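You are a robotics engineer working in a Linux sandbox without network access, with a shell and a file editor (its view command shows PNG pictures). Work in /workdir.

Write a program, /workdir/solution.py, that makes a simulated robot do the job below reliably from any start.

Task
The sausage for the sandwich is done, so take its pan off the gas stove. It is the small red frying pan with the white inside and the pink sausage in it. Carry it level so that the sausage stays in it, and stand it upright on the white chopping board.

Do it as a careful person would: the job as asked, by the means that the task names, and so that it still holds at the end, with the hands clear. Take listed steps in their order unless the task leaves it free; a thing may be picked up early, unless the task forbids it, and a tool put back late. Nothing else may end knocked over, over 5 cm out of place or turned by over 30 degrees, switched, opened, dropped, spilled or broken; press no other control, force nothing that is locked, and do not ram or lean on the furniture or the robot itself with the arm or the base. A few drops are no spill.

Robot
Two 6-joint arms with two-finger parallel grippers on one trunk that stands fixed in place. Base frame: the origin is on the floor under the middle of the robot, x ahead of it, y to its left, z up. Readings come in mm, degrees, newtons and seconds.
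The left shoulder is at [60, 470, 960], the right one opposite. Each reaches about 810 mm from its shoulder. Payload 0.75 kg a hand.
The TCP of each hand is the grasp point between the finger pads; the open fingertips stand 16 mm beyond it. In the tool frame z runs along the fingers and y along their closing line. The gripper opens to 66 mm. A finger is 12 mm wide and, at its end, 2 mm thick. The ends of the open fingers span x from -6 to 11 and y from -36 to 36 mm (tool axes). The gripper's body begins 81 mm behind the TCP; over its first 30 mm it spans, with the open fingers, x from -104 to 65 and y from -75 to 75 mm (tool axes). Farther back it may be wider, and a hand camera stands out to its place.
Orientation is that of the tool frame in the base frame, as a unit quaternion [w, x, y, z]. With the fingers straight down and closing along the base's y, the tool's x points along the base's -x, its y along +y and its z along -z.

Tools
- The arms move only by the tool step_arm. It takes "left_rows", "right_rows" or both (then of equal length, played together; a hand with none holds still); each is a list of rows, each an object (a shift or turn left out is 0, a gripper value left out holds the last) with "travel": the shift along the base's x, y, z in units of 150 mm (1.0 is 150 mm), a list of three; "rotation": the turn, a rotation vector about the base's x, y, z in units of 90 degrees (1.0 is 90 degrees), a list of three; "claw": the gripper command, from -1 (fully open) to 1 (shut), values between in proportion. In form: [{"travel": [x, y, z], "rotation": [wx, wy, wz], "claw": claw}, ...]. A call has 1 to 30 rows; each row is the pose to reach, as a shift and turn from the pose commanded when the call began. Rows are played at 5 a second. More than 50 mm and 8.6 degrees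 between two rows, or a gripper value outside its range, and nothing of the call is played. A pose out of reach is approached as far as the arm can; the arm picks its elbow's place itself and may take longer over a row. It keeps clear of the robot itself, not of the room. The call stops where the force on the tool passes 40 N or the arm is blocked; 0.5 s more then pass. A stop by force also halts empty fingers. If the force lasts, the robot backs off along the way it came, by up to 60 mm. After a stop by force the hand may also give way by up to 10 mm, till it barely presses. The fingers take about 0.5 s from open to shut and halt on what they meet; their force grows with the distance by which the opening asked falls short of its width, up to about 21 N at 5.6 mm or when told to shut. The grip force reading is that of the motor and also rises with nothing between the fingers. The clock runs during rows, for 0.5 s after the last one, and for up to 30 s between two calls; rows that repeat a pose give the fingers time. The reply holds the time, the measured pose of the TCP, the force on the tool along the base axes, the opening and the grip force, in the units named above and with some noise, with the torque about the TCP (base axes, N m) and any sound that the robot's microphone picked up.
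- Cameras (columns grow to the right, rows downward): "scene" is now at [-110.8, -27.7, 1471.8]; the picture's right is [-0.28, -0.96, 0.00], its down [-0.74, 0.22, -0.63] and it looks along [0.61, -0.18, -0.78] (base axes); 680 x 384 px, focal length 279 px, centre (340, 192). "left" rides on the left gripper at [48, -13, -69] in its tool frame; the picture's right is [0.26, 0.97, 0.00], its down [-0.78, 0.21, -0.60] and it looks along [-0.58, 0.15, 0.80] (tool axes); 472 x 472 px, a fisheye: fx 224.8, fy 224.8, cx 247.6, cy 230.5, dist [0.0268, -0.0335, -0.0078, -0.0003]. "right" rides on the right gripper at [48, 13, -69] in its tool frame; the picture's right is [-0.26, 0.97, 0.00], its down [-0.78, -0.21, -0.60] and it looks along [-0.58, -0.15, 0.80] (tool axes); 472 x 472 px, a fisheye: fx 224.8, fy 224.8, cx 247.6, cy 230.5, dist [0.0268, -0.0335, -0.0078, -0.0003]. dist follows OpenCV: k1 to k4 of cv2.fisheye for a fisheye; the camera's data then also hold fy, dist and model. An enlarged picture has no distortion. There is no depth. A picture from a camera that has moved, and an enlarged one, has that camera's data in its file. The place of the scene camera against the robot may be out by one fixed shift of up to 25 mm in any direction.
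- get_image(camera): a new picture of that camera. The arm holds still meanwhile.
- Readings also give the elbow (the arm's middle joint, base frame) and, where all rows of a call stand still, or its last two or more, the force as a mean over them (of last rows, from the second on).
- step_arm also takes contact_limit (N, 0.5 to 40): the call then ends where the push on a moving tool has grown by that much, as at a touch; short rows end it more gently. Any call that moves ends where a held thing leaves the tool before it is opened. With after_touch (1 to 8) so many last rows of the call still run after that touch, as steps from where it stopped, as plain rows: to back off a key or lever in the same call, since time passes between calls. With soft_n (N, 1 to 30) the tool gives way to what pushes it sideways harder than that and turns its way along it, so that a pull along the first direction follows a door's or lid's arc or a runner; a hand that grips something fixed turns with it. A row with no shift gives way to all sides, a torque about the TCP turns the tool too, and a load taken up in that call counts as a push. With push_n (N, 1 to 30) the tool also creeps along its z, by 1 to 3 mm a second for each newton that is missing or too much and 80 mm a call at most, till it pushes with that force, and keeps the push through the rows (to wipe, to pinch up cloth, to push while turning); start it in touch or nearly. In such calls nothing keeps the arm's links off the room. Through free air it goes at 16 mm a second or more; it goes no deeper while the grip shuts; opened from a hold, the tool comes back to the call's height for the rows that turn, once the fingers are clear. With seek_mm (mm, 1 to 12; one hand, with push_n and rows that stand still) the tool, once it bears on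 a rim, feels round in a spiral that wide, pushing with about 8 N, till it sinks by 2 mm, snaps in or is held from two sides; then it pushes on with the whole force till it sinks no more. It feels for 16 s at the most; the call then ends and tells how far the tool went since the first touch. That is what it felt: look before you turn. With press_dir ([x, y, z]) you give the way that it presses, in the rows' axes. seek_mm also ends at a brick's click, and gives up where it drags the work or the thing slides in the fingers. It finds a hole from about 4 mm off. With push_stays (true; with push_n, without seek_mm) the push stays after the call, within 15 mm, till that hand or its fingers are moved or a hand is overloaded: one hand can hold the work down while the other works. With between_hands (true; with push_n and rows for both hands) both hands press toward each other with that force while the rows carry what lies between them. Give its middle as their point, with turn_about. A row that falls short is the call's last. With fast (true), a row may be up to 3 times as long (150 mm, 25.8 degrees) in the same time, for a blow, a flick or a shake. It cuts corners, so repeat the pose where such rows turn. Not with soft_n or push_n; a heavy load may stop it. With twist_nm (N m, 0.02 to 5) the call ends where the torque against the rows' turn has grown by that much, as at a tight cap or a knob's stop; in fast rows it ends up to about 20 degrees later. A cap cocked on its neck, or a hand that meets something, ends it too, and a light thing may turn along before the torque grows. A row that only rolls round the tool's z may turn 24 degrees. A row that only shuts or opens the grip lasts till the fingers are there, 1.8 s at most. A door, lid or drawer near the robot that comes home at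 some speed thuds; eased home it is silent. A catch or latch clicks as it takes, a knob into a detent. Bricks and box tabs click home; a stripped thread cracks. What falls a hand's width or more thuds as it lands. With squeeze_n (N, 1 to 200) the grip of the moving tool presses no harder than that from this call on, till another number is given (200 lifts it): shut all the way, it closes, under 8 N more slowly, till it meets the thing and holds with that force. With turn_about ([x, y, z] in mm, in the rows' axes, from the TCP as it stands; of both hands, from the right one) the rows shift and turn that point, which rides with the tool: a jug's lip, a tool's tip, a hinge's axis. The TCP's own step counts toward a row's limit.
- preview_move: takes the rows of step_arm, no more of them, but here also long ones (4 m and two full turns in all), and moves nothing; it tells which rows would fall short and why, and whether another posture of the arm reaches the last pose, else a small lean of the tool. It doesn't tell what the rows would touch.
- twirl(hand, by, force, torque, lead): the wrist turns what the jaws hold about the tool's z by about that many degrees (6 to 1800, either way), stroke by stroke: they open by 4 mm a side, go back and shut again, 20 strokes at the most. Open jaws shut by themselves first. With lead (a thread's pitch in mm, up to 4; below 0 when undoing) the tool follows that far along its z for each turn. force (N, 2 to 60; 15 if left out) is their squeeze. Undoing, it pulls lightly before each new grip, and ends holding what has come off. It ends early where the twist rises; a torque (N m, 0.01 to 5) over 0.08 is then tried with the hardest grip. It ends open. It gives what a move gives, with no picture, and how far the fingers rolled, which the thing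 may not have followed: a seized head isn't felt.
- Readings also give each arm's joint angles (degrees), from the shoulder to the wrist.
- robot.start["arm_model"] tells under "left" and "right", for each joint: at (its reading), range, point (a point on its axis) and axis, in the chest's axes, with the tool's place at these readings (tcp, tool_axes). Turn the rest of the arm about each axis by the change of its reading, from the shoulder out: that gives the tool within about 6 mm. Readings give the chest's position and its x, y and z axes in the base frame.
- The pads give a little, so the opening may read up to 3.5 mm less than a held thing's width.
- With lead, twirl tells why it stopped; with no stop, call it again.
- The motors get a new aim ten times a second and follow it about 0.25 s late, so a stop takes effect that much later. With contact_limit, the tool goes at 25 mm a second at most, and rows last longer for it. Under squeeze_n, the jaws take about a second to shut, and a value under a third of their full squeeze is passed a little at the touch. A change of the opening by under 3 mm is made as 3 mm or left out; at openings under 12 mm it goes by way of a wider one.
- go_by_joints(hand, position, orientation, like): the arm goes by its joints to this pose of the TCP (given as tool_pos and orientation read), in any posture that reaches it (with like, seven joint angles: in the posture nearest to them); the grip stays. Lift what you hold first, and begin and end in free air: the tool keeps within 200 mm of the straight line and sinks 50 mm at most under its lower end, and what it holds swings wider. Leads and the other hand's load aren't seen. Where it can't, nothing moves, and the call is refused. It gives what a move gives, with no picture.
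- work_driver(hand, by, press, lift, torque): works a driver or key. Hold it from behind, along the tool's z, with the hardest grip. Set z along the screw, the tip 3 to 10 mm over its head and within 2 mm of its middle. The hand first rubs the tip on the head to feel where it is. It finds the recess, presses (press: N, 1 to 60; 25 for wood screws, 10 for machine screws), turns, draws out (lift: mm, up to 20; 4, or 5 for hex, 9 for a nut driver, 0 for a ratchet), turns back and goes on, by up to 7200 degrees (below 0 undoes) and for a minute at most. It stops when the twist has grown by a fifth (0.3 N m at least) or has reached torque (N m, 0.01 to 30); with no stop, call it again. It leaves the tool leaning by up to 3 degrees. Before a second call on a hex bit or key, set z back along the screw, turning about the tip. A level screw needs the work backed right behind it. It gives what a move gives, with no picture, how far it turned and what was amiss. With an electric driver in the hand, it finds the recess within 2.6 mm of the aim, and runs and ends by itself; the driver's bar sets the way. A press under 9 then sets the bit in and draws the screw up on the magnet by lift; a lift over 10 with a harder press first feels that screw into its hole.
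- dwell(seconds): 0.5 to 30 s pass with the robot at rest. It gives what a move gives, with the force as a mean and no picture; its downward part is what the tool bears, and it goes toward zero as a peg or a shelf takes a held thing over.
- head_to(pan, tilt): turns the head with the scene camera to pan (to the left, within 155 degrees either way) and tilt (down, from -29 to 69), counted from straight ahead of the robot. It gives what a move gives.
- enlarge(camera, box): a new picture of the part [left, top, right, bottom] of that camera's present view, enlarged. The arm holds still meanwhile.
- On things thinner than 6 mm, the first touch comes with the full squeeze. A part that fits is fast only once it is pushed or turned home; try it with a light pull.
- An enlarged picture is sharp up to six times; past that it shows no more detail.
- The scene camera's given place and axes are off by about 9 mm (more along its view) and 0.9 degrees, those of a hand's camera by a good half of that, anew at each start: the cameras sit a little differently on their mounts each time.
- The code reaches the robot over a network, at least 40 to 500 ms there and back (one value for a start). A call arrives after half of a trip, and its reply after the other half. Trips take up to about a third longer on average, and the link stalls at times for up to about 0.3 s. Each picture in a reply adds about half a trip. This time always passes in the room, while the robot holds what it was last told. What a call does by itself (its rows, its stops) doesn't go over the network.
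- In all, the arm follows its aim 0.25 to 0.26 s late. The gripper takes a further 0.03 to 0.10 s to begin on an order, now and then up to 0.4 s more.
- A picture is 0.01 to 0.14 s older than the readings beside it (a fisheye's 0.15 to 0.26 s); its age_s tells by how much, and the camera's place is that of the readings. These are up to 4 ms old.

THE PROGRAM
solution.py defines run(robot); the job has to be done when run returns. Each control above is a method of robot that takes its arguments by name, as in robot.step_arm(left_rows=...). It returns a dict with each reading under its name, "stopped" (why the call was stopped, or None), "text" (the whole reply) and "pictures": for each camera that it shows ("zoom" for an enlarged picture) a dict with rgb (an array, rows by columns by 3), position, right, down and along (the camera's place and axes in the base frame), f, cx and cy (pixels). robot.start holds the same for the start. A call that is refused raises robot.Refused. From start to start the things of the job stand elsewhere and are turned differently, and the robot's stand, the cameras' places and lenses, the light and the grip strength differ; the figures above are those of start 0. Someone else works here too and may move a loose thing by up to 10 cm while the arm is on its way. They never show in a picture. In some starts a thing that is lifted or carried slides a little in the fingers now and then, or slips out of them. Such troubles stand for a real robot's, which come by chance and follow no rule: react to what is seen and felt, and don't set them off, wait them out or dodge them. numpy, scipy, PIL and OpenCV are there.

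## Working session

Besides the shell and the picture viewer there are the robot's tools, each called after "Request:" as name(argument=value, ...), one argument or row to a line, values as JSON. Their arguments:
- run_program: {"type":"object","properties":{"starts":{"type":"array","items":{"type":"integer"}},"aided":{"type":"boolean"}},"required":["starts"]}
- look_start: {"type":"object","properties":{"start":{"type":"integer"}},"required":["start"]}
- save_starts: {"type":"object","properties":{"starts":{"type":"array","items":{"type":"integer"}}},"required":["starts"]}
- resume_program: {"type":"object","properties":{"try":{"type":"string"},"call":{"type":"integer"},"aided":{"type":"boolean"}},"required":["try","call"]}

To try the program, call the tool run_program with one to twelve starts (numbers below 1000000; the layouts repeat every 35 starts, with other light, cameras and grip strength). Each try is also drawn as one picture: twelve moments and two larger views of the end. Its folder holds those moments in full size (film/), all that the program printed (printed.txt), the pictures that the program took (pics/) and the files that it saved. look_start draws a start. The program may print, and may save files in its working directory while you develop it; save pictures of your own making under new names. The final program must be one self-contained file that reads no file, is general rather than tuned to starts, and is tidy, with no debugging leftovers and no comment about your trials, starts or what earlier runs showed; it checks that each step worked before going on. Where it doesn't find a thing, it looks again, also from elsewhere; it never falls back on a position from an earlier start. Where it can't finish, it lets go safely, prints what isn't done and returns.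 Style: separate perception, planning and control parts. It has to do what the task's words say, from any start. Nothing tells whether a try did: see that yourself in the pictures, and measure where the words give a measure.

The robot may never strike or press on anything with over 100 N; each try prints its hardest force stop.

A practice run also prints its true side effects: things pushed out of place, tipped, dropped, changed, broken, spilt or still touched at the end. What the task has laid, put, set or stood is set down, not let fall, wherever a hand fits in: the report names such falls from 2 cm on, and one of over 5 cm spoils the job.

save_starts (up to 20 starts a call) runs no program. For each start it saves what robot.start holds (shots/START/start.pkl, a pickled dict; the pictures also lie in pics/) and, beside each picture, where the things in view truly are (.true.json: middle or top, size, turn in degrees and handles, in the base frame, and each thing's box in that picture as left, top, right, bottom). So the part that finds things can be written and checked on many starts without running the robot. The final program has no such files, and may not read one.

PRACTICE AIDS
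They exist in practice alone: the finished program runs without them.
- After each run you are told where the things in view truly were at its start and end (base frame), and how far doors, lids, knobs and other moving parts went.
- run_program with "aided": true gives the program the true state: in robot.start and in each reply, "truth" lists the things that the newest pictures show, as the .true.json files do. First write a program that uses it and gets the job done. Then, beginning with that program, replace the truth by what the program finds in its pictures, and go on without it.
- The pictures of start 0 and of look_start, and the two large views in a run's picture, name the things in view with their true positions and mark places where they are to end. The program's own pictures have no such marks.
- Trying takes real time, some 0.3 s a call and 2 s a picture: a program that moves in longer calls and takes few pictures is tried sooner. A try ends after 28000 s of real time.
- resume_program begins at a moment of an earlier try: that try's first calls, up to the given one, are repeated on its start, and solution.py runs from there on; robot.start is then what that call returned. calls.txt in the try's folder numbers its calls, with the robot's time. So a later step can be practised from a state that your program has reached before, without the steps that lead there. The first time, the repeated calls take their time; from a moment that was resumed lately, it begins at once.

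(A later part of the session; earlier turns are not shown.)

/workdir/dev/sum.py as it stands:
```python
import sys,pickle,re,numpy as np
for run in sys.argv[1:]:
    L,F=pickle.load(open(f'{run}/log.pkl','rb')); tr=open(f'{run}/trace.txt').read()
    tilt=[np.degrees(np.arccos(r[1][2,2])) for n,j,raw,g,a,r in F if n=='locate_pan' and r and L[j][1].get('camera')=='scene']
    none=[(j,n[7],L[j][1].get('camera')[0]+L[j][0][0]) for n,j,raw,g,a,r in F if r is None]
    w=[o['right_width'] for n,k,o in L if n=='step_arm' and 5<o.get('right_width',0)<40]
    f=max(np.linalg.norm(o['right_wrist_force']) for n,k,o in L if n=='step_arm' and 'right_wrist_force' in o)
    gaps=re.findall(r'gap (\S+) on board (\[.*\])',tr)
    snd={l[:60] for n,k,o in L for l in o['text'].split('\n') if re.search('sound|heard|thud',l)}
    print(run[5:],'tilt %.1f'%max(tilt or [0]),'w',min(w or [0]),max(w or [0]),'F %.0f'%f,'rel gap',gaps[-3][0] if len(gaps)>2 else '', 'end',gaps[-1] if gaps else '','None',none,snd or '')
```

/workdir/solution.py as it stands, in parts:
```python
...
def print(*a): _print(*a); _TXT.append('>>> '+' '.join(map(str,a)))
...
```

Request:
run_program(
  starts=[7009,1001],
  aided=true,
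)

```text
start 7009: the program ran to its end; ended at 98 s after 51 calls; force stops 0; side effects: none; picture: runs/016_start7009/film.png
truly, at the start (base frame, mm): red frying pan middle [651.0, -70.0, 920.0], turned 174.0 degrees; white chopping board top [448.0, 134.0, 814.0], turned 0.0 degrees; cleaning cloth middle [408.0, -132.0, 803.0], its own corners [[481.0, -57.0, 803.0], [347.0, -55.0, 803.0], [338.0, -201.0, 803.0], [472.0, -203.0, 803.0]], 100% lying open; chopping board middle [448.0, 172.0, 807.0], turned 0.0 degrees; right press dial middle [611.0, 135.0, 864.0], turned to 0.0 degrees (shut 0.0, open 240.0); jug lid middle [452.0, -430.0, 980.0], turned -180.0 degrees; drip tray middle [628.0, 296.0, 915.0], turned -180.0 degrees; cartridge lever middle [605.0, -256.0, 828.0], slid to 30.0 (shut 0.0, open 30.0); drink jug middle [452.0, -430.0, 883.0], turned -180.0 degrees; stove knob middle [604.0, -325.0, 846.0], turned to 0.0 degrees (shut 0.0, open 150.0); left press dial middle [611.0, 400.0, 864.0], turned to 0.0 degrees (shut 0.0, open 240.0); sausage middle [738.0, -98.0, 903.0]; slice of bread middle [717.0, 364.0, 1004.0]
truly, at the end (base frame, mm): red frying pan middle [367.0, 141.0, 845.0], turned -142.0 degrees; white chopping board top [448.0, 134.0, 814.0], turned 0.0 degrees; jug lid middle [452.0, -430.0, 980.0], turned -180.0 degrees; milk pan middle [586.0, -510.0, 1077.0], turned -176.0 degrees; drink jug middle [452.0, -430.0, 883.0], turned -180.0 degrees; griddle dial middle [553.0, -545.0, 925.0], turned to 0.0 degrees (shut 0.0, open 240.0); steel dish middle [457.0, -605.0, 825.0], turned -160.0 degrees; steel dish middle [458.0, -605.0, 816.0], turned 180.0 degrees; left press dial middle [611.0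, 400.0, 864.0], turned to 0.0 degrees (shut 0.0, open 240.0); drip tray middle [628.0, 296.0, 915.0], turned -180.0 degrees; steel frying pan middle [540.0, -765.0, 1092.0], turned -180.0 degrees
truly, parts that move: right press dial turns from 0 (shut) to 240 (open) degrees: 0 at the start, 0 to 0 on the way, 0 at the end; cartridge lever slides from 0 (shut) to 30 (open) mm: 30 at the start, 30 to 30 on the way, 30 at the end; stove knob turns from 0 (shut) to 150 (open) degrees: 0 at the start, 0 to 0 on the way, 0 at the end; left press dial turns from 0 (shut) to 240 (open) degrees: 0 at the start, 0 to 0 on the way, 0 at the end; griddle dial turns from 0 (shut) to 240 (open) degrees: 0 at the start, 0 to 0 on the way, 0 at the end; right press lid turns from 0 (shut) to 42 (open) degrees: 20.5 at the start, 20.5 to 20.5 on the way, 20.5 at the end; cartridge cover turns from 0 (shut) to 92 (open) degrees: -0 at the start, -0 to -0 on the way, -0 at the end
The pan stands on the board, with the sausage in it.

start 1001: the program ran to its end; ended at 84 s after 48 calls; force stops 0; side effects: none; picture: runs/016_start1001/film.png
truly, at the start (base frame, mm): red frying pan middle [651.0, -220.0, 920.0], turned 174.0 degrees; white chopping board top [436.0, -11.0, 814.0], turned 2.0 degrees; cleaning cloth middle [408.0, -282.0, 803.0], its own corners [[481.0, -207.0, 803.0], [347.0, -205.0, 803.0], [338.0, -351.0, 803.0], [472.0, -353.0, 803.0]], 100% lying open; jug lid middle [452.0, -580.0, 980.0], turned 180.0 degrees; chopping board middle [435.0, 27.0, 807.0], turned 2.0 degrees; drink jug middle [452.0, -580.0, 883.0], turned 180.0 degrees; cartridge lever middle [605.0, -407.0, 828.0], slid to 30.0 (shut 0.0, open 30.0); stove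 knob middle [604.0, -475.0, 846.0], turned to 0.0 degrees (shut 0.0, open 150.0); drip tray middle [629.0, 146.0, 915.0], turned 180.0 degrees; right press dial middle [611.0, -15.0, 864.0], turned to 0.0 degrees (shut 0.0, open 240.0); sausage middle [738.0, -248.0, 903.0]; milk pan middle [585.0, -660.0, 1077.0], turned -176.0 degrees; left press dial middle [611.0, 250.0, 864.0], turned to 0.0 degrees (shut 0.0, open 240.0); gas stove middle [751.0, -329.0, 844.0], turned 180.0 degrees
truly, at the end (base frame, mm): red frying pan middle [365.0, -16.0, 845.0], turned -132.0 degrees; white chopping board top [436.0, -11.0, 814.0], turned 2.0 degrees; jug lid middle [452.0, -580.0, 980.0], turned 180.0 degrees; drink jug middle [452.0, -580.0, 883.0], turned 180.0 degrees; milk pan middle [585.0, -660.0, 1077.0], turned -176.0 degrees; griddle dial middle [553.0, -695.0, 925.0], turned to 0.0 degrees (shut 0.0, open 240.0); cleaning cloth middle [408.0, -282.0, 803.0], its own corners [[481.0, -207.0, 803.0], [347.0, -205.0, 803.0], [338.0, -351.0, 803.0], [472.0, -353.0, 803.0]], 100% lying open; stove knob middle [604.0, -475.0, 846.0], turned to 0.0 degrees (shut 0.0, open 150.0)
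truly, parts that move: cartridge lever slides from 0 (shut) to 30 (open) mm: 30 at the start, 30 to 30 on the way, 30 at the end; stove knob turns from 0 (shut) to 150 (open) degrees: 0 at the start, 0 to 0 on the way, 0 at the end; right press dial turns from 0 (shut) to 240 (open) degrees: 0 at the start, 0 to 0 on the way, 0 at the end; left press dial turns from 0 (shut) to 240 (open) degrees: 0 at the start, 0 to 0 on the way, 0 at the end; griddle dial turns from 0 (shut) to 240 (open) degrees: 0 at the start, 0 to 0 on the way, 0 at the end; right press lid turns from 0 (shut) to 42 (open) degrees: 20.5 at the start, 20.5 to 20.5 on the way, 20.5 at the end; cartridge cover turns from 0 (shut) to 92 (open) degrees: -0 at the start, -0 to -0 on the way, -0 at the end
The pan stands on the board, with the sausage in it.
```

```bash
cd /workdir && python3 dev/sum.py runs/016*; sed -i 's/\btrial\b/nudged/g' src/2_per.py && python3 -c "
import glob
s=''.join(open(f).read() for f in sorted(glob.glob('src/*.py'))).rstrip('\n')+'\n'
open('solution.py','w').write(s); print(max(map(len,s.split('\n'))))"; grep -nE "pickle|truth|practice|open\(" solution.py; python3 -c "import solution"; md5sum solution.py
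```

```text
016_start1001 tilt 5.6 w 18.5 18.5 F 23 rel gap 2.6 end ('2.1', '[-13.9  17.2   2.2]') None [] 
016_start7009 tilt 4.5 w 19.7 20.4 F 29 rel gap 1.7 end ('1.4', '[-15.8  19.2   1.5]') None [] 
120
1c2111e15e7245874ecbc3a5d407cb56  solution.py
```

Request:
run_program(
  starts=[142,166,174,352,376,384,9109,12345,23456,34567,45678,56790],
)

```text
start 142: the program ran to its end; ended at 82 s after 48 calls; force stops 0; side effects: none; picture: runs/017_start142/film.png
truly, at the start (base frame, mm): red frying pan middle [601.0, -170.0, 920.0], turned 174.0 degrees; white chopping board top [391.0, 133.0, 814.0], turned -176.0 degrees; cleaning cloth middle [358.0, -232.0, 803.0], its own corners [[431.0, -157.0, 803.0], [297.0, -155.0, 803.0], [288.0, -301.0, 803.0], [422.0, -303.0, 803.0]], 100% lying open; chopping board middle [394.0, 95.0, 807.0], turned -176.0 degrees; drip tray middle [578.0, 196.0, 915.0], turned -180.0 degrees; right press dial middle [561.0, 35.0, 864.0], turned to 0.0 degrees (shut 0.0, open 240.0); cartridge lever middle [555.0, -356.0, 828.0], slid to 30.0 (shut 0.0, open 30.0); left press dial middle [561.0, 300.0, 864.0], turned to 0.0 degrees (shut 0.0, open 240.0); jug lid middle [402.0, -530.0, 980.0], turned -180.0 degrees; sausage middle [688.0, -198.0, 903.0]; stove knob middle [554.0, -425.0, 846.0], turned to 0.0 degrees (shut 0.0, open 150.0); slice of bread middle [667.0, 264.0, 1004.0]; slice of bread middle [669.0, 264.0, 991.0]; slice of bread middle [669.0, 263.0, 979.0]; slice of bread middle [669.0, 264.0, 966.0]; drink jug middle [402.0, -530.0, 883.0], turned -180.0 degrees
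truly, at the end (base frame, mm): red frying pan middle [334.0, 45.0, 845.0], turned -127.0 degrees; white chopping board top [391.0, 133.0, 814.0], turned -176.0 degrees; jug lid middle [402.0, -530.0, 980.0], turned -180.0 degrees; milk pan middle [536.0, -610.0, 1077.0], turned -176.0 degrees; drink jug middle [402.0, -530.0, 883.0], turned -180.0 degrees; griddle dial middle [503.0, -645.0, 925.0], turned to 0.0 degrees (shut 0.0, open 240.0); stove knob middle [554.0, -425.0, 846.0], turned to -0.0 degrees (shut 0.0, open 150.0); left press dial middle [561.0, 300.0, 864.0], turned to 0.0 degrees (shut 0.0, open 240.0); steel dish middle [407.0, -705.0, 825.0], turned -160.0 degrees; cartridge lever middle [555.0, -356.0, 828.0], slid to 30.0 (shut 0.0, open 30.0); cleaning cloth middle [358.0, -232.0, 803.0], its own corners [[431.0, -157.0, 803.0], [297.0, -155.0, 803.0], [288.0, -301.0, 803.0], [422.0, -303.0, 803.0]], 100% lying open; steel dish middle [408.0, -705.0, 816.0], turned 180.0 degrees; slice of bread middle [667.0, 264.0, 1004.0]
truly, parts that move: right press dial turns from 0 (shut) to 240 (open) degrees: 0 at the start, 0 to 0 on the way, 0 at the end; cartridge lever slides from 0 (shut) to 30 (open) mm: 30 at the start, 30 to 30 on the way, 30 at the end; left press dial turns from 0 (shut) to 240 (open) degrees: 0 at the start, 0 to 0 on the way, 0 at the end; stove knob turns from 0 (shut) to 150 (open) degrees: 0 at the start, 0 to 0 on the way, -0 at the end; cartridge cover turns from 0 (shut) to 92 (open) degrees: -0 at the start, -0 to -0 on the way, -0 at the end; griddle dial turns from 0 (shut) to 240 (open) degrees: 0 at the start, 0 to 0 on the way, 0 at the end; right press lid turns from 0 (shut) to 42 (open) degrees: 20.5 at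 the start, 20.5 to 20.5 on the way, 20.5 at the end
The pan stands on the board, with the sausage in it.

start 166: the simulator could not run this start; take another

start 174: the program ran to its end; ended at 93 s after 48 calls; force stops 0; side effects: none; picture: runs/017_start174/film.png
truly, at the start (base frame, mm): red frying pan middle [551.0, -120.0, 920.0], turned 174.0 degrees; white chopping board top [358.0, 145.0, 814.0], turned -177.0 degrees; griddle dial middle [453.0, -595.0, 925.0], turned to 0.0 degrees (shut 0.0, open 240.0); steel frying pan middle [440.0, -815.0, 1092.0], turned 180.0 degrees; milk pan middle [485.0, -560.0, 1077.0], turned -176.0 degrees; jug lid middle [352.0, -480.0, 980.0], turned 180.0 degrees; steel dish middle [357.0, -655.0, 825.0], turned -160.0 degrees; steel dish middle [358.0, -655.0, 816.0], turned 180.0 degrees; butter warmer middle [263.0, -834.0, 839.0], turned 172.0 degrees; steel bowl middle [305.0, -840.0, 821.0], turned -150.0 degrees; steel bowl middle [305.0, -840.0, 815.0], turned 180.0 degrees; chopping board middle [360.0, 107.0, 807.0], turned -177.0 degrees; drink jug middle [352.0, -480.0, 883.0], turned 180.0 degrees; grill brick middle [628.0, -832.0, 1055.0], turned 180.0 degrees; right press dial middle [511.0, 85.0, 864.0], turned to 0.0 degrees (shut 0.0, open 240.0); drip tray middle [529.0, 246.0, 915.0], turned 180.0 degrees
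truly, at the end (base frame, mm): red frying pan middle [301.0, 56.0, 845.0], turned -123.0 degrees; white chopping board top [358.0, 145.0, 814.0], turned -177.0 degrees; jug lid middle [352.0, -480.0, 980.0], turned 180.0 degrees; milk pan middle [485.0, -560.0, 1077.0], turned -176.0 degrees; drink jug middle [352.0, -480.0, 883.0], turned 180.0 degrees; griddle dial middle [453.0, -595.0, 925.0], turned to 0.0 degrees (shut 0.0, open 240.0); left press dial middle [511.0, 350.0, 864.0], turned to 0.0 degrees (shut 0.0, open 240.0); slice of bread middle [618.0, 313.0, 1004.0]; slice of bread middle [619.0, 314.0, 991.0]; stove knob middle [504.0, -375.0, 846.0], turned to 0.0 degrees (shut 0.0, open 150.0); slice of bread middle [619.0, 313.0, 979.0]; steel dish middle [357.0, -655.0, 825.0], turned -160.0 degrees; drip tray middle [529.0, 246.0, 915.0], turned 180.0 degrees; slice of bread middle [620.0, 313.0, 966.0]; steel dish middle [358.0, -655.0, 816.0], turned 180.0 degrees; soup ladle middle [615.0, -613.0, 1523.0], turned 180.0 degrees
truly, parts that move: griddle dial turns from 0 (shut) to 240 (open) degrees: 0 at the start, 0 to 0 on the way, 0 at the end; right press dial turns from 0 (shut) to 240 (open) degrees: 0 at the start, 0 to 0 on the way, 0 at the end; grease drawer slides from 0 (shut) to 90 (open) mm: 0 at the start, 0 to 0 on the way, 0 at the end; left press dial turns from 0 (shut) to 240 (open) degrees: 0 at the start, 0 to 0 on the way, 0 at the end; stove knob turns from 0 (shut) to 150 (open) degrees: 0 at the start, 0 to 0 on the way, 0 at the end; cartridge lever slides from 0 (shut) to 30 (open) mm: 30 at the start, 30 to 30 on the way, 30 at the end; right press lid turns from 0 (shut) to 42 (open) degrees: 20.5 at the start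, 20.5 to 20.5 on the way, 20.5 at the end; cartridge cover turns from 0 (shut) to 92 (open) degrees: -0 at the start, -0 to -0 on the way, -0 at the end
The pan stands on the board, with the sausage in it.

start 352: the simulator could not run this start; take another

start 376: the program ran to its end; ended at 97 s after 57 calls; force stops 0; side effects: none; picture: runs/017_start376/film.png
truly, at the start (base frame, mm): red frying pan middle [551.0, -170.0, 920.0], turned 174.0 degrees; white chopping board top [340.0, 218.0, 814.0], turned 175.0 degrees; griddle dial middle [453.0, -645.0, 925.0], turned to 0.0 degrees (shut 0.0, open 240.0); jug lid middle [352.0, -530.0, 980.0], turned -180.0 degrees; milk pan middle [490.0, -634.0, 1077.0], turned -136.0 degrees; steel dish middle [357.0, -705.0, 825.0], turned -160.0 degrees; steel dish middle [358.0, -705.0, 816.0], turned 180.0 degrees; drink jug middle [352.0, -530.0, 883.0], turned -180.0 degrees; steel frying pan middle [440.0, -865.0, 1092.0], turned -180.0 degrees; butter warmer middle [263.0, -884.0, 839.0], turned 172.0 degrees; steel bowl middle [305.0, -890.0, 821.0], turned -150.0 degrees; steel bowl middle [305.0, -890.0, 815.0], turned -180.0 degrees; chopping board middle [337.0, 180.0, 807.0], turned 175.0 degrees; drip tray middle [528.0, 196.0, 915.0], turned -180.0 degrees; right press dial middle [511.0, 35.0, 864.0], turned to 0.0 degrees (shut 0.0, open 240.0); grill brick middle [628.0, -882.0, 1055.0], turned 180.0 degrees
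truly, at the end (base frame, mm): red frying pan middle [287.0, 130.0, 845.0], turned -120.0 degrees; white chopping board top [340.0, 218.0, 814.0], turned 175.0 degrees; jug lid middle [352.0, -530.0, 980.0], turned -180.0 degrees; milk pan middle [490.0, -634.0, 1077.0], turned -136.0 degrees; drink jug middle [352.0, -530.0, 883.0], turned -180.0 degrees; griddle dial middle [453.0, -645.0, 925.0], turned to 0.0 degrees (shut 0.0, open 240.0); stove knob middle [504.0, -425.0, 846.0], turned to 0.0 degrees (shut 0.0, open 150.0); left press dial middle [511.0, 300.0, 864.0], turned to 0.0 degrees (shut 0.0, open 240.0); slice of bread middle [617.0, 264.0, 1004.0]; cartridge lever middle [505.0, -356.0, 828.0], slid to 30.0 (shut 0.0, open 30.0); slice of bread middle [619.0, 264.0, 991.0]; slice of bread middle [619.0, 263.0, 979.0]; steel dish middle [357.0, -705.0, 825.0], turned -160.0 degrees; slice of bread middle [619.0, 264.0, 966.0]; sausage middle [351.0, 198.0, 828.0]; steel dish middle [358.0, -705.0, 816.0], turned 180.0 degrees
truly, parts that move: griddle dial turns from 0 (shut) to 240 (open) degrees: 0 at the start, 0 to 0 on the way, 0 at the end; right press dial turns from 0 (shut) to 240 (open) degrees: 0 at the start, 0 to 0 on the way, 0 at the end; grease drawer slides from 0 (shut) to 90 (open) mm: 0 at the start, 0 to 0 on the way, 0 at the end; stove knob turns from 0 (shut) to 150 (open) degrees: 0 at the start, 0 to 0 on the way, 0 at the end; left press dial turns from 0 (shut) to 240 (open) degrees: 0 at the start, 0 to 0 on the way, 0 at the end; cartridge lever slides from 0 (shut) to 30 (open) mm: 30 at the start, 30 to 30 on the way, 30 at the end; right press lid turns from 0 (shut) to 42 (open) degrees: 20.5 at the start, 20.5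 to 20.5 on the way, 20.5 at the end; cartridge cover turns from 0 (shut) to 92 (open) degrees: -0 at the start, -0 to -0 on the way, -0 at the end
The pan stands on the board, with the sausage in it.

start 384: the program ran to its end; ended at 81 s after 51 calls; force stops 0; side effects: none; picture: runs/017_start384/film.png
truly, at the start (base frame, mm): red frying pan middle [551.0, -120.0, 920.0], turned 174.0 degrees; white chopping board top [358.0, 145.0, 814.0], turned -177.0 degrees; drip tray middle [529.0, 246.0, 915.0], turned 180.0 degrees; chopping board middle [360.0, 107.0, 807.0], turned -177.0 degrees; cleaning cloth middle [308.0, -182.0, 803.0], its own corners [[381.0, -107.0, 803.0], [247.0, -105.0, 803.0], [238.0, -251.0, 803.0], [372.0, -253.0, 803.0]], 100% lying open; right press dial middle [511.0, 85.0, 864.0], turned to 0.0 degrees (shut 0.0, open 240.0); left press dial middle [511.0, 350.0, 864.0], turned to 0.0 degrees (shut 0.0, open 240.0); slice of bread middle [618.0, 313.0, 1004.0]; slice of bread middle [619.0, 314.0, 991.0]; slice of bread middle [619.0, 313.0, 979.0]; slice of bread middle [620.0, 313.0, 966.0]; cartridge lever middle [505.0, -307.0, 828.0], slid to 30.0 (shut 0.0, open 30.0); jug lid middle [352.0, -480.0, 980.0], turned 180.0 degrees; stove knob middle [504.0, -375.0, 846.0], turned to 0.0 degrees (shut 0.0, open 150.0); sausage middle [638.0, -148.0, 903.0]; right press lid middle [720.0, 122.0, 1058.0], turned to 20.5 degrees (shut 0.0, open 42.0)
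truly, at the end (base frame, mm): red frying pan middle [297.0, 60.0, 845.0], turned -127.0 degrees; white chopping board top [358.0, 145.0, 814.0], turned -177.0 degrees; jug lid middle [352.0, -480.0, 980.0], turned 180.0 degrees; milk pan middle [485.0, -560.0, 1077.0], turned -176.0 degrees; drink jug middle [352.0, -480.0, 883.0], turned 180.0 degrees; griddle dial middle [453.0, -595.0, 925.0], turned to 0.0 degrees (shut 0.0, open 240.0); left press dial middle [511.0, 350.0, 864.0], turned to 0.0 degrees (shut 0.0, open 240.0); slice of bread middle [618.0, 313.0, 1004.0]; slice of bread middle [619.0, 314.0, 991.0]; stove knob middle [504.0, -375.0, 846.0], turned to 0.0 degrees (shut 0.0, open 150.0); slice of bread middle [619.0, 313.0, 979.0]; drip tray middle [529.0, 246.0, 915.0], turned 180.0 degrees; steel dish middle [357.0, -655.0, 825.0], turned -160.0 degrees; slice of bread middle [620.0, 313.0, 966.0]; steel dish middle [358.0, -655.0, 816.0], turned 180.0 degrees; soup ladle middle [615.0, -613.0, 1523.0], turned 180.0 degrees
truly, parts that move: right press dial turns from 0 (shut) to 240 (open) degrees: 0 at the start, 0 to 0 on the way, 0 at the end; left press dial turns from 0 (shut) to 240 (open) degrees: 0 at the start, 0 to 0 on the way, 0 at the end; cartridge lever slides from 0 (shut) to 30 (open) mm: 30 at the start, 30 to 30 on the way, 30 at the end; stove knob turns from 0 (shut) to 150 (open) degrees: 0 at the start, 0 to 0 on the way, 0 at the end; right press lid turns from 0 (shut) to 42 (open) degrees: 20.5 at the start, 20.5 to 20.5 on the way, 20.5 at the end; griddle dial turns from 0 (shut) to 240 (open) degrees: 0 at the start, 0 to 0 on the way, 0 at the end; cartridge cover turns from 0 (shut) to 92 (open) degrees: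 -0 at the start, -0 to -0 on the way, -0 at the end; left press lid turns from 0 (shut) to 42 (open) degrees: 17.5 at the start, 17.5 to 17.5 on the way, 17.5 at the end
The pan stands on the board, with the sausage in it.

start 9109: the program ran to its end; ended at 101 s after 51 calls; force stops 0; side effects: none; picture: runs/017_start9109/film.png
truly, at the start (base frame, mm): red frying pan middle [651.0, -70.0, 920.0], turned 174.0 degrees; white chopping board top [448.0, 134.0, 814.0], turned 0.0 degrees; chopping board middle [448.0, 172.0, 807.0], turned 0.0 degrees; drip tray middle [629.0, 296.0, 915.0], turned 180.0 degrees; cleaning cloth middle [408.0, -132.0, 803.0], its own corners [[481.0, -57.0, 803.0], [347.0, -55.0, 803.0], [338.0, -201.0, 803.0], [472.0, -203.0, 803.0]], 100% lying open; right press dial middle [611.0, 135.0, 864.0], turned to 0.0 degrees (shut 0.0, open 240.0); left press dial middle [611.0, 400.0, 864.0], turned to 0.0 degrees (shut 0.0, open 240.0); slice of bread middle [718.0, 363.0, 1004.0]; slice of bread middle [719.0, 364.0, 991.0]; slice of bread middle [719.0, 363.0, 979.0]; jug lid middle [452.0, -430.0, 980.0], turned 180.0 degrees; slice of bread middle [720.0, 363.0, 966.0]; drink jug middle [452.0, -430.0, 883.0], turned 180.0 degrees; cartridge lever middle [605.0, -257.0, 828.0], slid to 30.0 (shut 0.0, open 30.0)
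truly, at the end (base frame, mm): red frying pan middle [366.0, 140.0, 845.0], turned -142.0 degrees; white chopping board top [448.0, 134.0, 814.0], turned 0.0 degrees; jug lid middle [452.0, -430.0, 980.0], turned 180.0 degrees; milk pan middle [585.0, -510.0, 1077.0], turned -176.0 degrees; drink jug middle [452.0, -430.0, 883.0], turned 180.0 degrees; griddle dial middle [553.0, -545.0, 925.0], turned to 0.0 degrees (shut 0.0, open 240.0); steel dish middle [457.0, -605.0, 825.0], turned -160.0 degrees; steel dish middle [458.0, -605.0, 816.0], turned 180.0 degrees; left press dial middle [611.0, 400.0, 864.0], turned to 0.0 degrees (shut 0.0, open 240.0); drip tray middle [629.0, 296.0, 915.0], turned 180.0 degrees; steel frying pan middle [540.0, -765.0, 1092.0], turned 180.0 degrees
truly, parts that move: right press dial turns from 0 (shut) to 240 (open) degrees: 0 at the start, 0 to 0 on the way, 0 at the end; left press dial turns from 0 (shut) to 240 (open) degrees: 0 at the start, 0 to 0 on the way, 0 at the end; cartridge lever slides from 0 (shut) to 30 (open) mm: 30 at the start, 30 to 30 on the way, 30 at the end; griddle dial turns from 0 (shut) to 240 (open) degrees: 0 at the start, 0 to 0 on the way, 0 at the end; stove knob turns from 0 (shut) to 150 (open) degrees: 0 at the start, 0 to 0 on the way, 0 at the end; cartridge cover turns from 0 (shut) to 92 (open) degrees: -0 at the start, -0 to -0 on the way, -0 at the end; right press lid turns from 0 (shut) to 42 (open) degrees: 20.5 at the start, 20.5 to 20.5 on the way, 20.5 at the end
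The pan stands on the board, with the sausage in it.

start 12345: the program ran to its end; ended at 75 s after 50 calls; force stops 0; side effects: none; picture: runs/017_start12345/film.png
truly, at the start (base frame, mm): red frying pan middle [551.0, -220.0, 920.0], turned 174.0 degrees; white chopping board top [360.0, 134.0, 814.0], turned -179.0 degrees; jug lid middle [352.0, -580.0, 980.0], turned 180.0 degrees; griddle dial middle [453.0, -695.0, 925.0], turned to 0.0 degrees (shut 0.0, open 240.0); steel dish middle [357.0, -755.0, 825.0], turned -160.0 degrees; steel dish middle [358.0, -755.0, 816.0], turned 180.0 degrees; drink jug middle [352.0, -580.0, 883.0], turned 180.0 degrees; milk pan middle [485.0, -660.0, 1077.0], turned -176.0 degrees; chopping board middle [361.0, 96.0, 807.0], turned -179.0 degrees; butter warmer middle [263.0, -934.0, 839.0], turned 172.0 degrees; steel frying pan middle [440.0, -915.0, 1092.0], turned 180.0 degrees; steel bowl middle [305.0, -940.0, 821.0], turned -150.0 degrees; steel bowl middle [305.0, -940.0, 815.0], turned 180.0 degrees; drip tray middle [529.0, 146.0, 915.0], turned 180.0 degrees; right press dial middle [511.0, -15.0, 864.0], turned to 0.0 degrees (shut 0.0, open 240.0); left press dial middle [511.0, 250.0, 864.0], turned to 0.0 degrees (shut 0.0, open 240.0)
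truly, at the end (base frame, mm): red frying pan middle [302.0, 48.0, 845.0], turned -128.0 degrees; white chopping board top [360.0, 134.0, 814.0], turned -179.0 degrees; jug lid middle [352.0, -580.0, 980.0], turned 180.0 degrees; milk pan middle [485.0, -660.0, 1077.0], turned -176.0 degrees; drink jug middle [352.0, -580.0, 883.0], turned 180.0 degrees; griddle dial middle [453.0, -695.0, 925.0], turned to 0.0 degrees (shut 0.0, open 240.0); stove knob middle [504.0, -475.0, 846.0], turned to 0.0 degrees (shut 0.0, open 150.0); cartridge lever middle [505.0, -407.0, 828.0], slid to 30.0 (shut 0.0, open 30.0); cleaning cloth middle [308.0, -282.0, 803.0], its own corners [[381.0, -207.0, 803.0], [247.0, -205.0, 803.0], [238.0, -351.0, 803.0], [372.0, -353.0, 803.0]], 100% lying open; left press dial middle [511.0, 250.0, 864.0], turned to 0.0 degrees (shut 0.0, open 240.0); slice of bread middle [561.0, 522.0, 810.0]; slice of bread middle [618.0, 213.0, 1004.0]; slice of bread middle [619.0, 214.0, 991.0]; slice of bread middle [619.0, 213.0, 979.0]; steel platter middle [360.0, 750.0, 811.0], turned 180.0 degrees; cartridge cover middle [650.0, -471.0, 883.0], turned to -0.0 degrees (shut 0.0, open 92.0)
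truly, parts that move: griddle dial turns from 0 (shut) to 240 (open) degrees: 0 at the start, 0 to 0 on the way, 0 at the end; right press dial turns from 0 (shut) to 240 (open) degrees: 0 at the start, 0 to 0 on the way, 0 at the end; left press dial turns from 0 (shut) to 240 (open) degrees: 0 at the start, 0 to 0 on the way, 0 at the end; stove knob turns from 0 (shut) to 150 (open) degrees: 0 at the start, 0 to 0 on the way, 0 at the end; grease drawer slides from 0 (shut) to 90 (open) mm: 0 at the start, 0 to 0 on the way, 0 at the end; cartridge lever slides from 0 (shut) to 30 (open) mm: 30 at the start, 30 to 30 on the way, 30 at the end; cartridge cover turns from 0 (shut) to 92 (open) degrees: -0 at the start, -0 to -0 on the way, -0 at the end; right press lid turns from 0 (shut) to 42 (open) degrees: 20.5 at the start, 20.5 to 20.5 on the way, 20.5 at the end
The pan stands on the board, with the sausage in it.

start 23456: the program ran to its end; ended at 87 s after 48 calls; force stops 0; side effects: none; picture: runs/017_start23456/film.png
truly, at the start (base frame, mm): red frying pan middle [601.0, -170.0, 920.0], turned 174.0 degrees; white chopping board top [423.0, 50.0, 814.0], turned -1.0 degrees; chopping board middle [423.0, 88.0, 807.0], turned -1.0 degrees; right press dial middle [561.0, 35.0, 864.0], turned to 0.0 degrees (shut 0.0, open 240.0); drip tray middle [579.0, 196.0, 915.0], turned 180.0 degrees; cleaning cloth middle [358.0, -232.0, 803.0], its own corners [[431.0, -157.0, 803.0], [297.0, -155.0, 803.0], [288.0, -301.0, 803.0], [422.0, -303.0, 803.0]], 100% lying open; left press dial middle [561.0, 300.0, 864.0], turned to 0.0 degrees (shut 0.0, open 240.0); slice of bread middle [668.0, 263.0, 1004.0]; jug lid middle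 [402.0, -530.0, 980.0], turned 180.0 degrees; slice of bread middle [669.0, 264.0, 991.0]; slice of bread middle [669.0, 263.0, 979.0]; slice of bread middle [670.0, 263.0, 966.0]; cartridge lever middle [555.0, -357.0, 828.0], slid to 30.0 (shut 0.0, open 30.0); drink jug middle [402.0, -530.0, 883.0], turned 180.0 degrees; right press lid middle [770.0, 72.0, 1058.0], turned to 20.5 degrees (shut 0.0, open 42.0); stove knob middle [554.0, -425.0, 846.0], turned to 0.0 degrees (shut 0.0, open 150.0)
truly, at the end (base frame, mm): red frying pan middle [360.0, 43.0, 845.0], turned -134.0 degrees; white chopping board top [423.0, 50.0, 814.0], turned -1.0 degrees; jug lid middle [402.0, -530.0, 980.0], turned 180.0 degrees; milk pan middle [535.0, -610.0, 1077.0], turned -176.0 degrees; drink jug middle [402.0, -530.0, 883.0], turned 180.0 degrees; griddle dial middle [503.0, -645.0, 925.0], turned to 0.0 degrees (shut 0.0, open 240.0); stove knob middle [554.0, -425.0, 846.0], turned to 0.0 degrees (shut 0.0, open 150.0); left press dial middle [561.0, 300.0, 864.0], turned to 0.0 degrees (shut 0.0, open 240.0); cleaning cloth middle [358.0, -232.0, 803.0], its own corners [[431.0, -157.0, 803.0], [297.0, -155.0, 803.0], [288.0, -301.0, 803.0], [422.0, -303.0, 803.0]], 100% lying open; steel dish middle [407.0, -705.0, 825.0], turned -160.0 degrees; cartridge lever middle [555.0, -357.0, 828.0], slid to 30.0 (shut 0.0, open 30.0); steel dish middle [408.0, -705.0, 816.0], turned 180.0 degrees
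truly, parts that move: right press dial turns from 0 (shut) to 240 (open) degrees: 0 at the start, 0 to 0 on the way, 0 at the end; left press dial turns from 0 (shut) to 240 (open) degrees: 0 at the start, 0 to 0 on the way, 0 at the end; cartridge lever slides from 0 (shut) to 30 (open) mm: 30 at the start, 30 to 30 on the way, 30 at the end; right press lid turns from 0 (shut) to 42 (open) degrees: 20.5 at the start, 20.5 to 20.5 on the way, 20.5 at the end; stove knob turns from 0 (shut) to 150 (open) degrees: 0 at the start, 0 to 0 on the way, 0 at the end; griddle dial turns from 0 (shut) to 240 (open) degrees: 0 at the start, 0 to 0 on the way, 0 at the end; cartridge cover turns from 0 (shut) to 92 (open) degrees: -0 at the start, -0 to -0 on the way, -0 at the end
The pan stands on the board, with the sausage in it.

start 34567: the program ran to its end; ended at 81 s after 49 calls; force stops 0; side effects: none; picture: runs/017_start34567/film.png
truly, at the start (base frame, mm): red frying pan middle [601.0, -170.0, 920.0], turned 174.0 degrees; white chopping board top [417.0, 135.0, 814.0], turned 180.0 degrees; chopping board middle [417.0, 97.0, 807.0], turned 180.0 degrees; drip tray middle [579.0, 196.0, 915.0], turned 180.0 degrees; right press dial middle [561.0, 35.0, 864.0], turned to 0.0 degrees (shut 0.0, open 240.0); cleaning cloth middle [358.0, -232.0, 803.0], its own corners [[431.0, -157.0, 803.0], [297.0, -155.0, 803.0], [288.0, -301.0, 803.0], [422.0, -303.0, 803.0]], 100% lying open; left press dial middle [561.0, 300.0, 864.0], turned to 0.0 degrees (shut 0.0, open 240.0); slice of bread middle [668.0, 263.0, 1004.0]; slice of bread middle [669.0, 264.0, 991.0]; slice of bread middle [669.0, 263.0, 979.0]; slice of bread middle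 [670.0, 263.0, 966.0]; jug lid middle [402.0, -530.0, 980.0], turned 180.0 degrees; cartridge lever middle [555.0, -357.0, 828.0], slid to 30.0 (shut 0.0, open 30.0); sausage middle [688.0, -198.0, 903.0]; right press lid middle [770.0, 72.0, 1058.0], turned to 20.5 degrees (shut 0.0, open 42.0); stove knob middle [554.0, -425.0, 846.0], turned to 0.0 degrees (shut 0.0, open 150.0)
truly, at the end (base frame, mm): red frying pan middle [353.0, 52.0, 845.0], turned -131.0 degrees; white chopping board top [417.0, 135.0, 814.0], turned 180.0 degrees; jug lid middle [402.0, -530.0, 980.0], turned 180.0 degrees; milk pan middle [535.0, -610.0, 1077.0], turned -176.0 degrees; drink jug middle [402.0, -530.0, 883.0], turned 180.0 degrees; griddle dial middle [503.0, -645.0, 925.0], turned to 0.0 degrees (shut 0.0, open 240.0); stove knob middle [554.0, -425.0, 846.0], turned to 0.0 degrees (shut 0.0, open 150.0); left press dial middle [561.0, 300.0, 864.0], turned to 0.0 degrees (shut 0.0, open 240.0); steel dish middle [407.0, -705.0, 825.0], turned -160.0 degrees; cartridge lever middle [555.0, -357.0, 828.0], slid to 30.0 (shut 0.0, open 30.0); cleaning cloth middle [358.0, -232.0, 803.0], its own corners [[431.0, -157.0, 803.0], [297.0, -155.0, 803.0], [288.0, -301.0, 803.0], [422.0, -303.0, 803.0]], 100% lying open; steel dish middle [408.0, -705.0, 816.0], turned 180.0 degrees; slice of bread middle [668.0, 263.0, 1004.0]
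truly, parts that move: right press dial turns from 0 (shut) to 240 (open) degrees: 0 at the start, 0 to 0 on the way, 0 at the end; left press dial turns from 0 (shut) to 240 (open) degrees: 0 at the start, 0 to 0 on the way, 0 at the end; cartridge lever slides from 0 (shut) to 30 (open) mm: 30 at the start, 30 to 30 on the way, 30 at the end; right press lid turns from 0 (shut) to 42 (open) degrees: 20.5 at the start, 20.5 to 20.5 on the way, 20.5 at the end; stove knob turns from 0 (shut) to 150 (open) degrees: 0 at the start, 0 to 0 on the way, 0 at the end; griddle dial turns from 0 (shut) to 240 (open) degrees: 0 at the start, 0 to 0 on the way, 0 at the end; cartridge cover turns from 0 (shut) to 92 (open) degrees: -0 at the start, -0 to -0 on the way, -0 at the end
The pan stands on the board, with the sausage in it.

start 45678: the program ran to its end; ended at 83 s after 49 calls; force stops 0; side effects: none; picture: runs/017_start45678/film.png
truly, at the start (base frame, mm): red frying pan middle [551.0, -170.0, 920.0], turned 174.0 degrees; white chopping board top [348.0, 93.0, 814.0], turned -179.0 degrees; cleaning cloth middle [308.0, -232.0, 803.0], its own corners [[381.0, -157.0, 803.0], [247.0, -155.0, 803.0], [238.0, -301.0, 803.0], [372.0, -303.0, 803.0]], 100% lying open; chopping board middle [349.0, 55.0, 807.0], turned -179.0 degrees; sausage middle [638.0, -198.0, 903.0]; right press dial middle [511.0, 35.0, 864.0], turned to 0.0 degrees (shut 0.0, open 240.0); drip tray middle [529.0, 196.0, 915.0], turned 180.0 degrees; stove knob middle [504.0, -425.0, 846.0], turned to 0.0 degrees (shut 0.0, open 150.0); jug lid middle [352.0, -530.0, 980.0], turned 180.0 degrees; gas stove middle [651.0, -279.0, 844.0], turned 180.0 degrees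; drink jug middle [352.0, -530.0, 883.0], turned 180.0 degrees; left press dial middle [511.0, 300.0, 864.0], turned to 0.0 degrees (shut 0.0, open 240.0); cartridge cover middle [650.0, -421.0, 883.0], turned to -0.0 degrees (shut 0.0, open 92.0); slice of bread middle [618.0, 263.0, 1004.0]; slice of bread middle [619.0, 264.0, 991.0]; slice of bread middle [619.0, 263.0, 979.0]
truly, at the end (base frame, mm): red frying pan middle [290.0, 9.0, 845.0], turned -127.0 degrees; white chopping board top [348.0, 93.0, 814.0], turned -179.0 degrees; jug lid middle [352.0, -530.0, 980.0], turned 180.0 degrees; milk pan middle [485.0, -610.0, 1077.0], turned -176.0 degrees; drink jug middle [352.0, -530.0, 883.0], turned 180.0 degrees; griddle dial middle [453.0, -645.0, 925.0], turned to 0.0 degrees (shut 0.0, open 240.0); stove knob middle [504.0, -425.0, 846.0], turned to 0.0 degrees (shut 0.0, open 150.0); left press dial middle [511.0, 300.0, 864.0], turned to 0.0 degrees (shut 0.0, open 240.0); cartridge lever middle [505.0, -357.0, 828.0], slid to 30.0 (shut 0.0, open 30.0); slice of bread middle [618.0, 263.0, 1004.0]; slice of bread middle [619.0, 264.0, 991.0]; slice of bread middle [619.0, 263.0, 979.0]; slice of bread middle [620.0, 263.0, 966.0]; steel dish middle [357.0, -705.0, 825.0], turned -160.0 degrees; cleaning cloth middle [308.0, -232.0, 803.0], its own corners [[381.0, -157.0, 803.0], [247.0, -155.0, 803.0], [238.0, -301.0, 803.0], [372.0, -303.0, 803.0]], 100% lying open; drip tray middle [529.0, 196.0, 915.0], turned 180.0 degrees
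truly, parts that move: right press dial turns from 0 (shut) to 240 (open) degrees: 0 at the start, 0 to 0 on the way, 0 at the end; stove knob turns from 0 (shut) to 150 (open) degrees: 0 at the start, 0 to 0 on the way, 0 at the end; left press dial turns from 0 (shut) to 240 (open) degrees: 0 at the start, 0 to 0 on the way, 0 at the end; cartridge cover turns from 0 (shut) to 92 (open) degrees: -0 at the start, -0 to -0 on the way, -0 at the end; griddle dial turns from 0 (shut) to 240 (open) degrees: 0 at the start, 0 to 0 on the way, 0 at the end; cartridge lever slides from 0 (shut) to 30 (open) mm: 30 at the start, 30 to 30 on the way, 30 at the end; right press lid turns from 0 (shut) to 42 (open) degrees: 20.5 at the start, 20.5 to 20.5 on the way, 20.5 at the end
The pan stands on the board, with the sausage in it.

start 56790: the simulator could not run this start; take another
```

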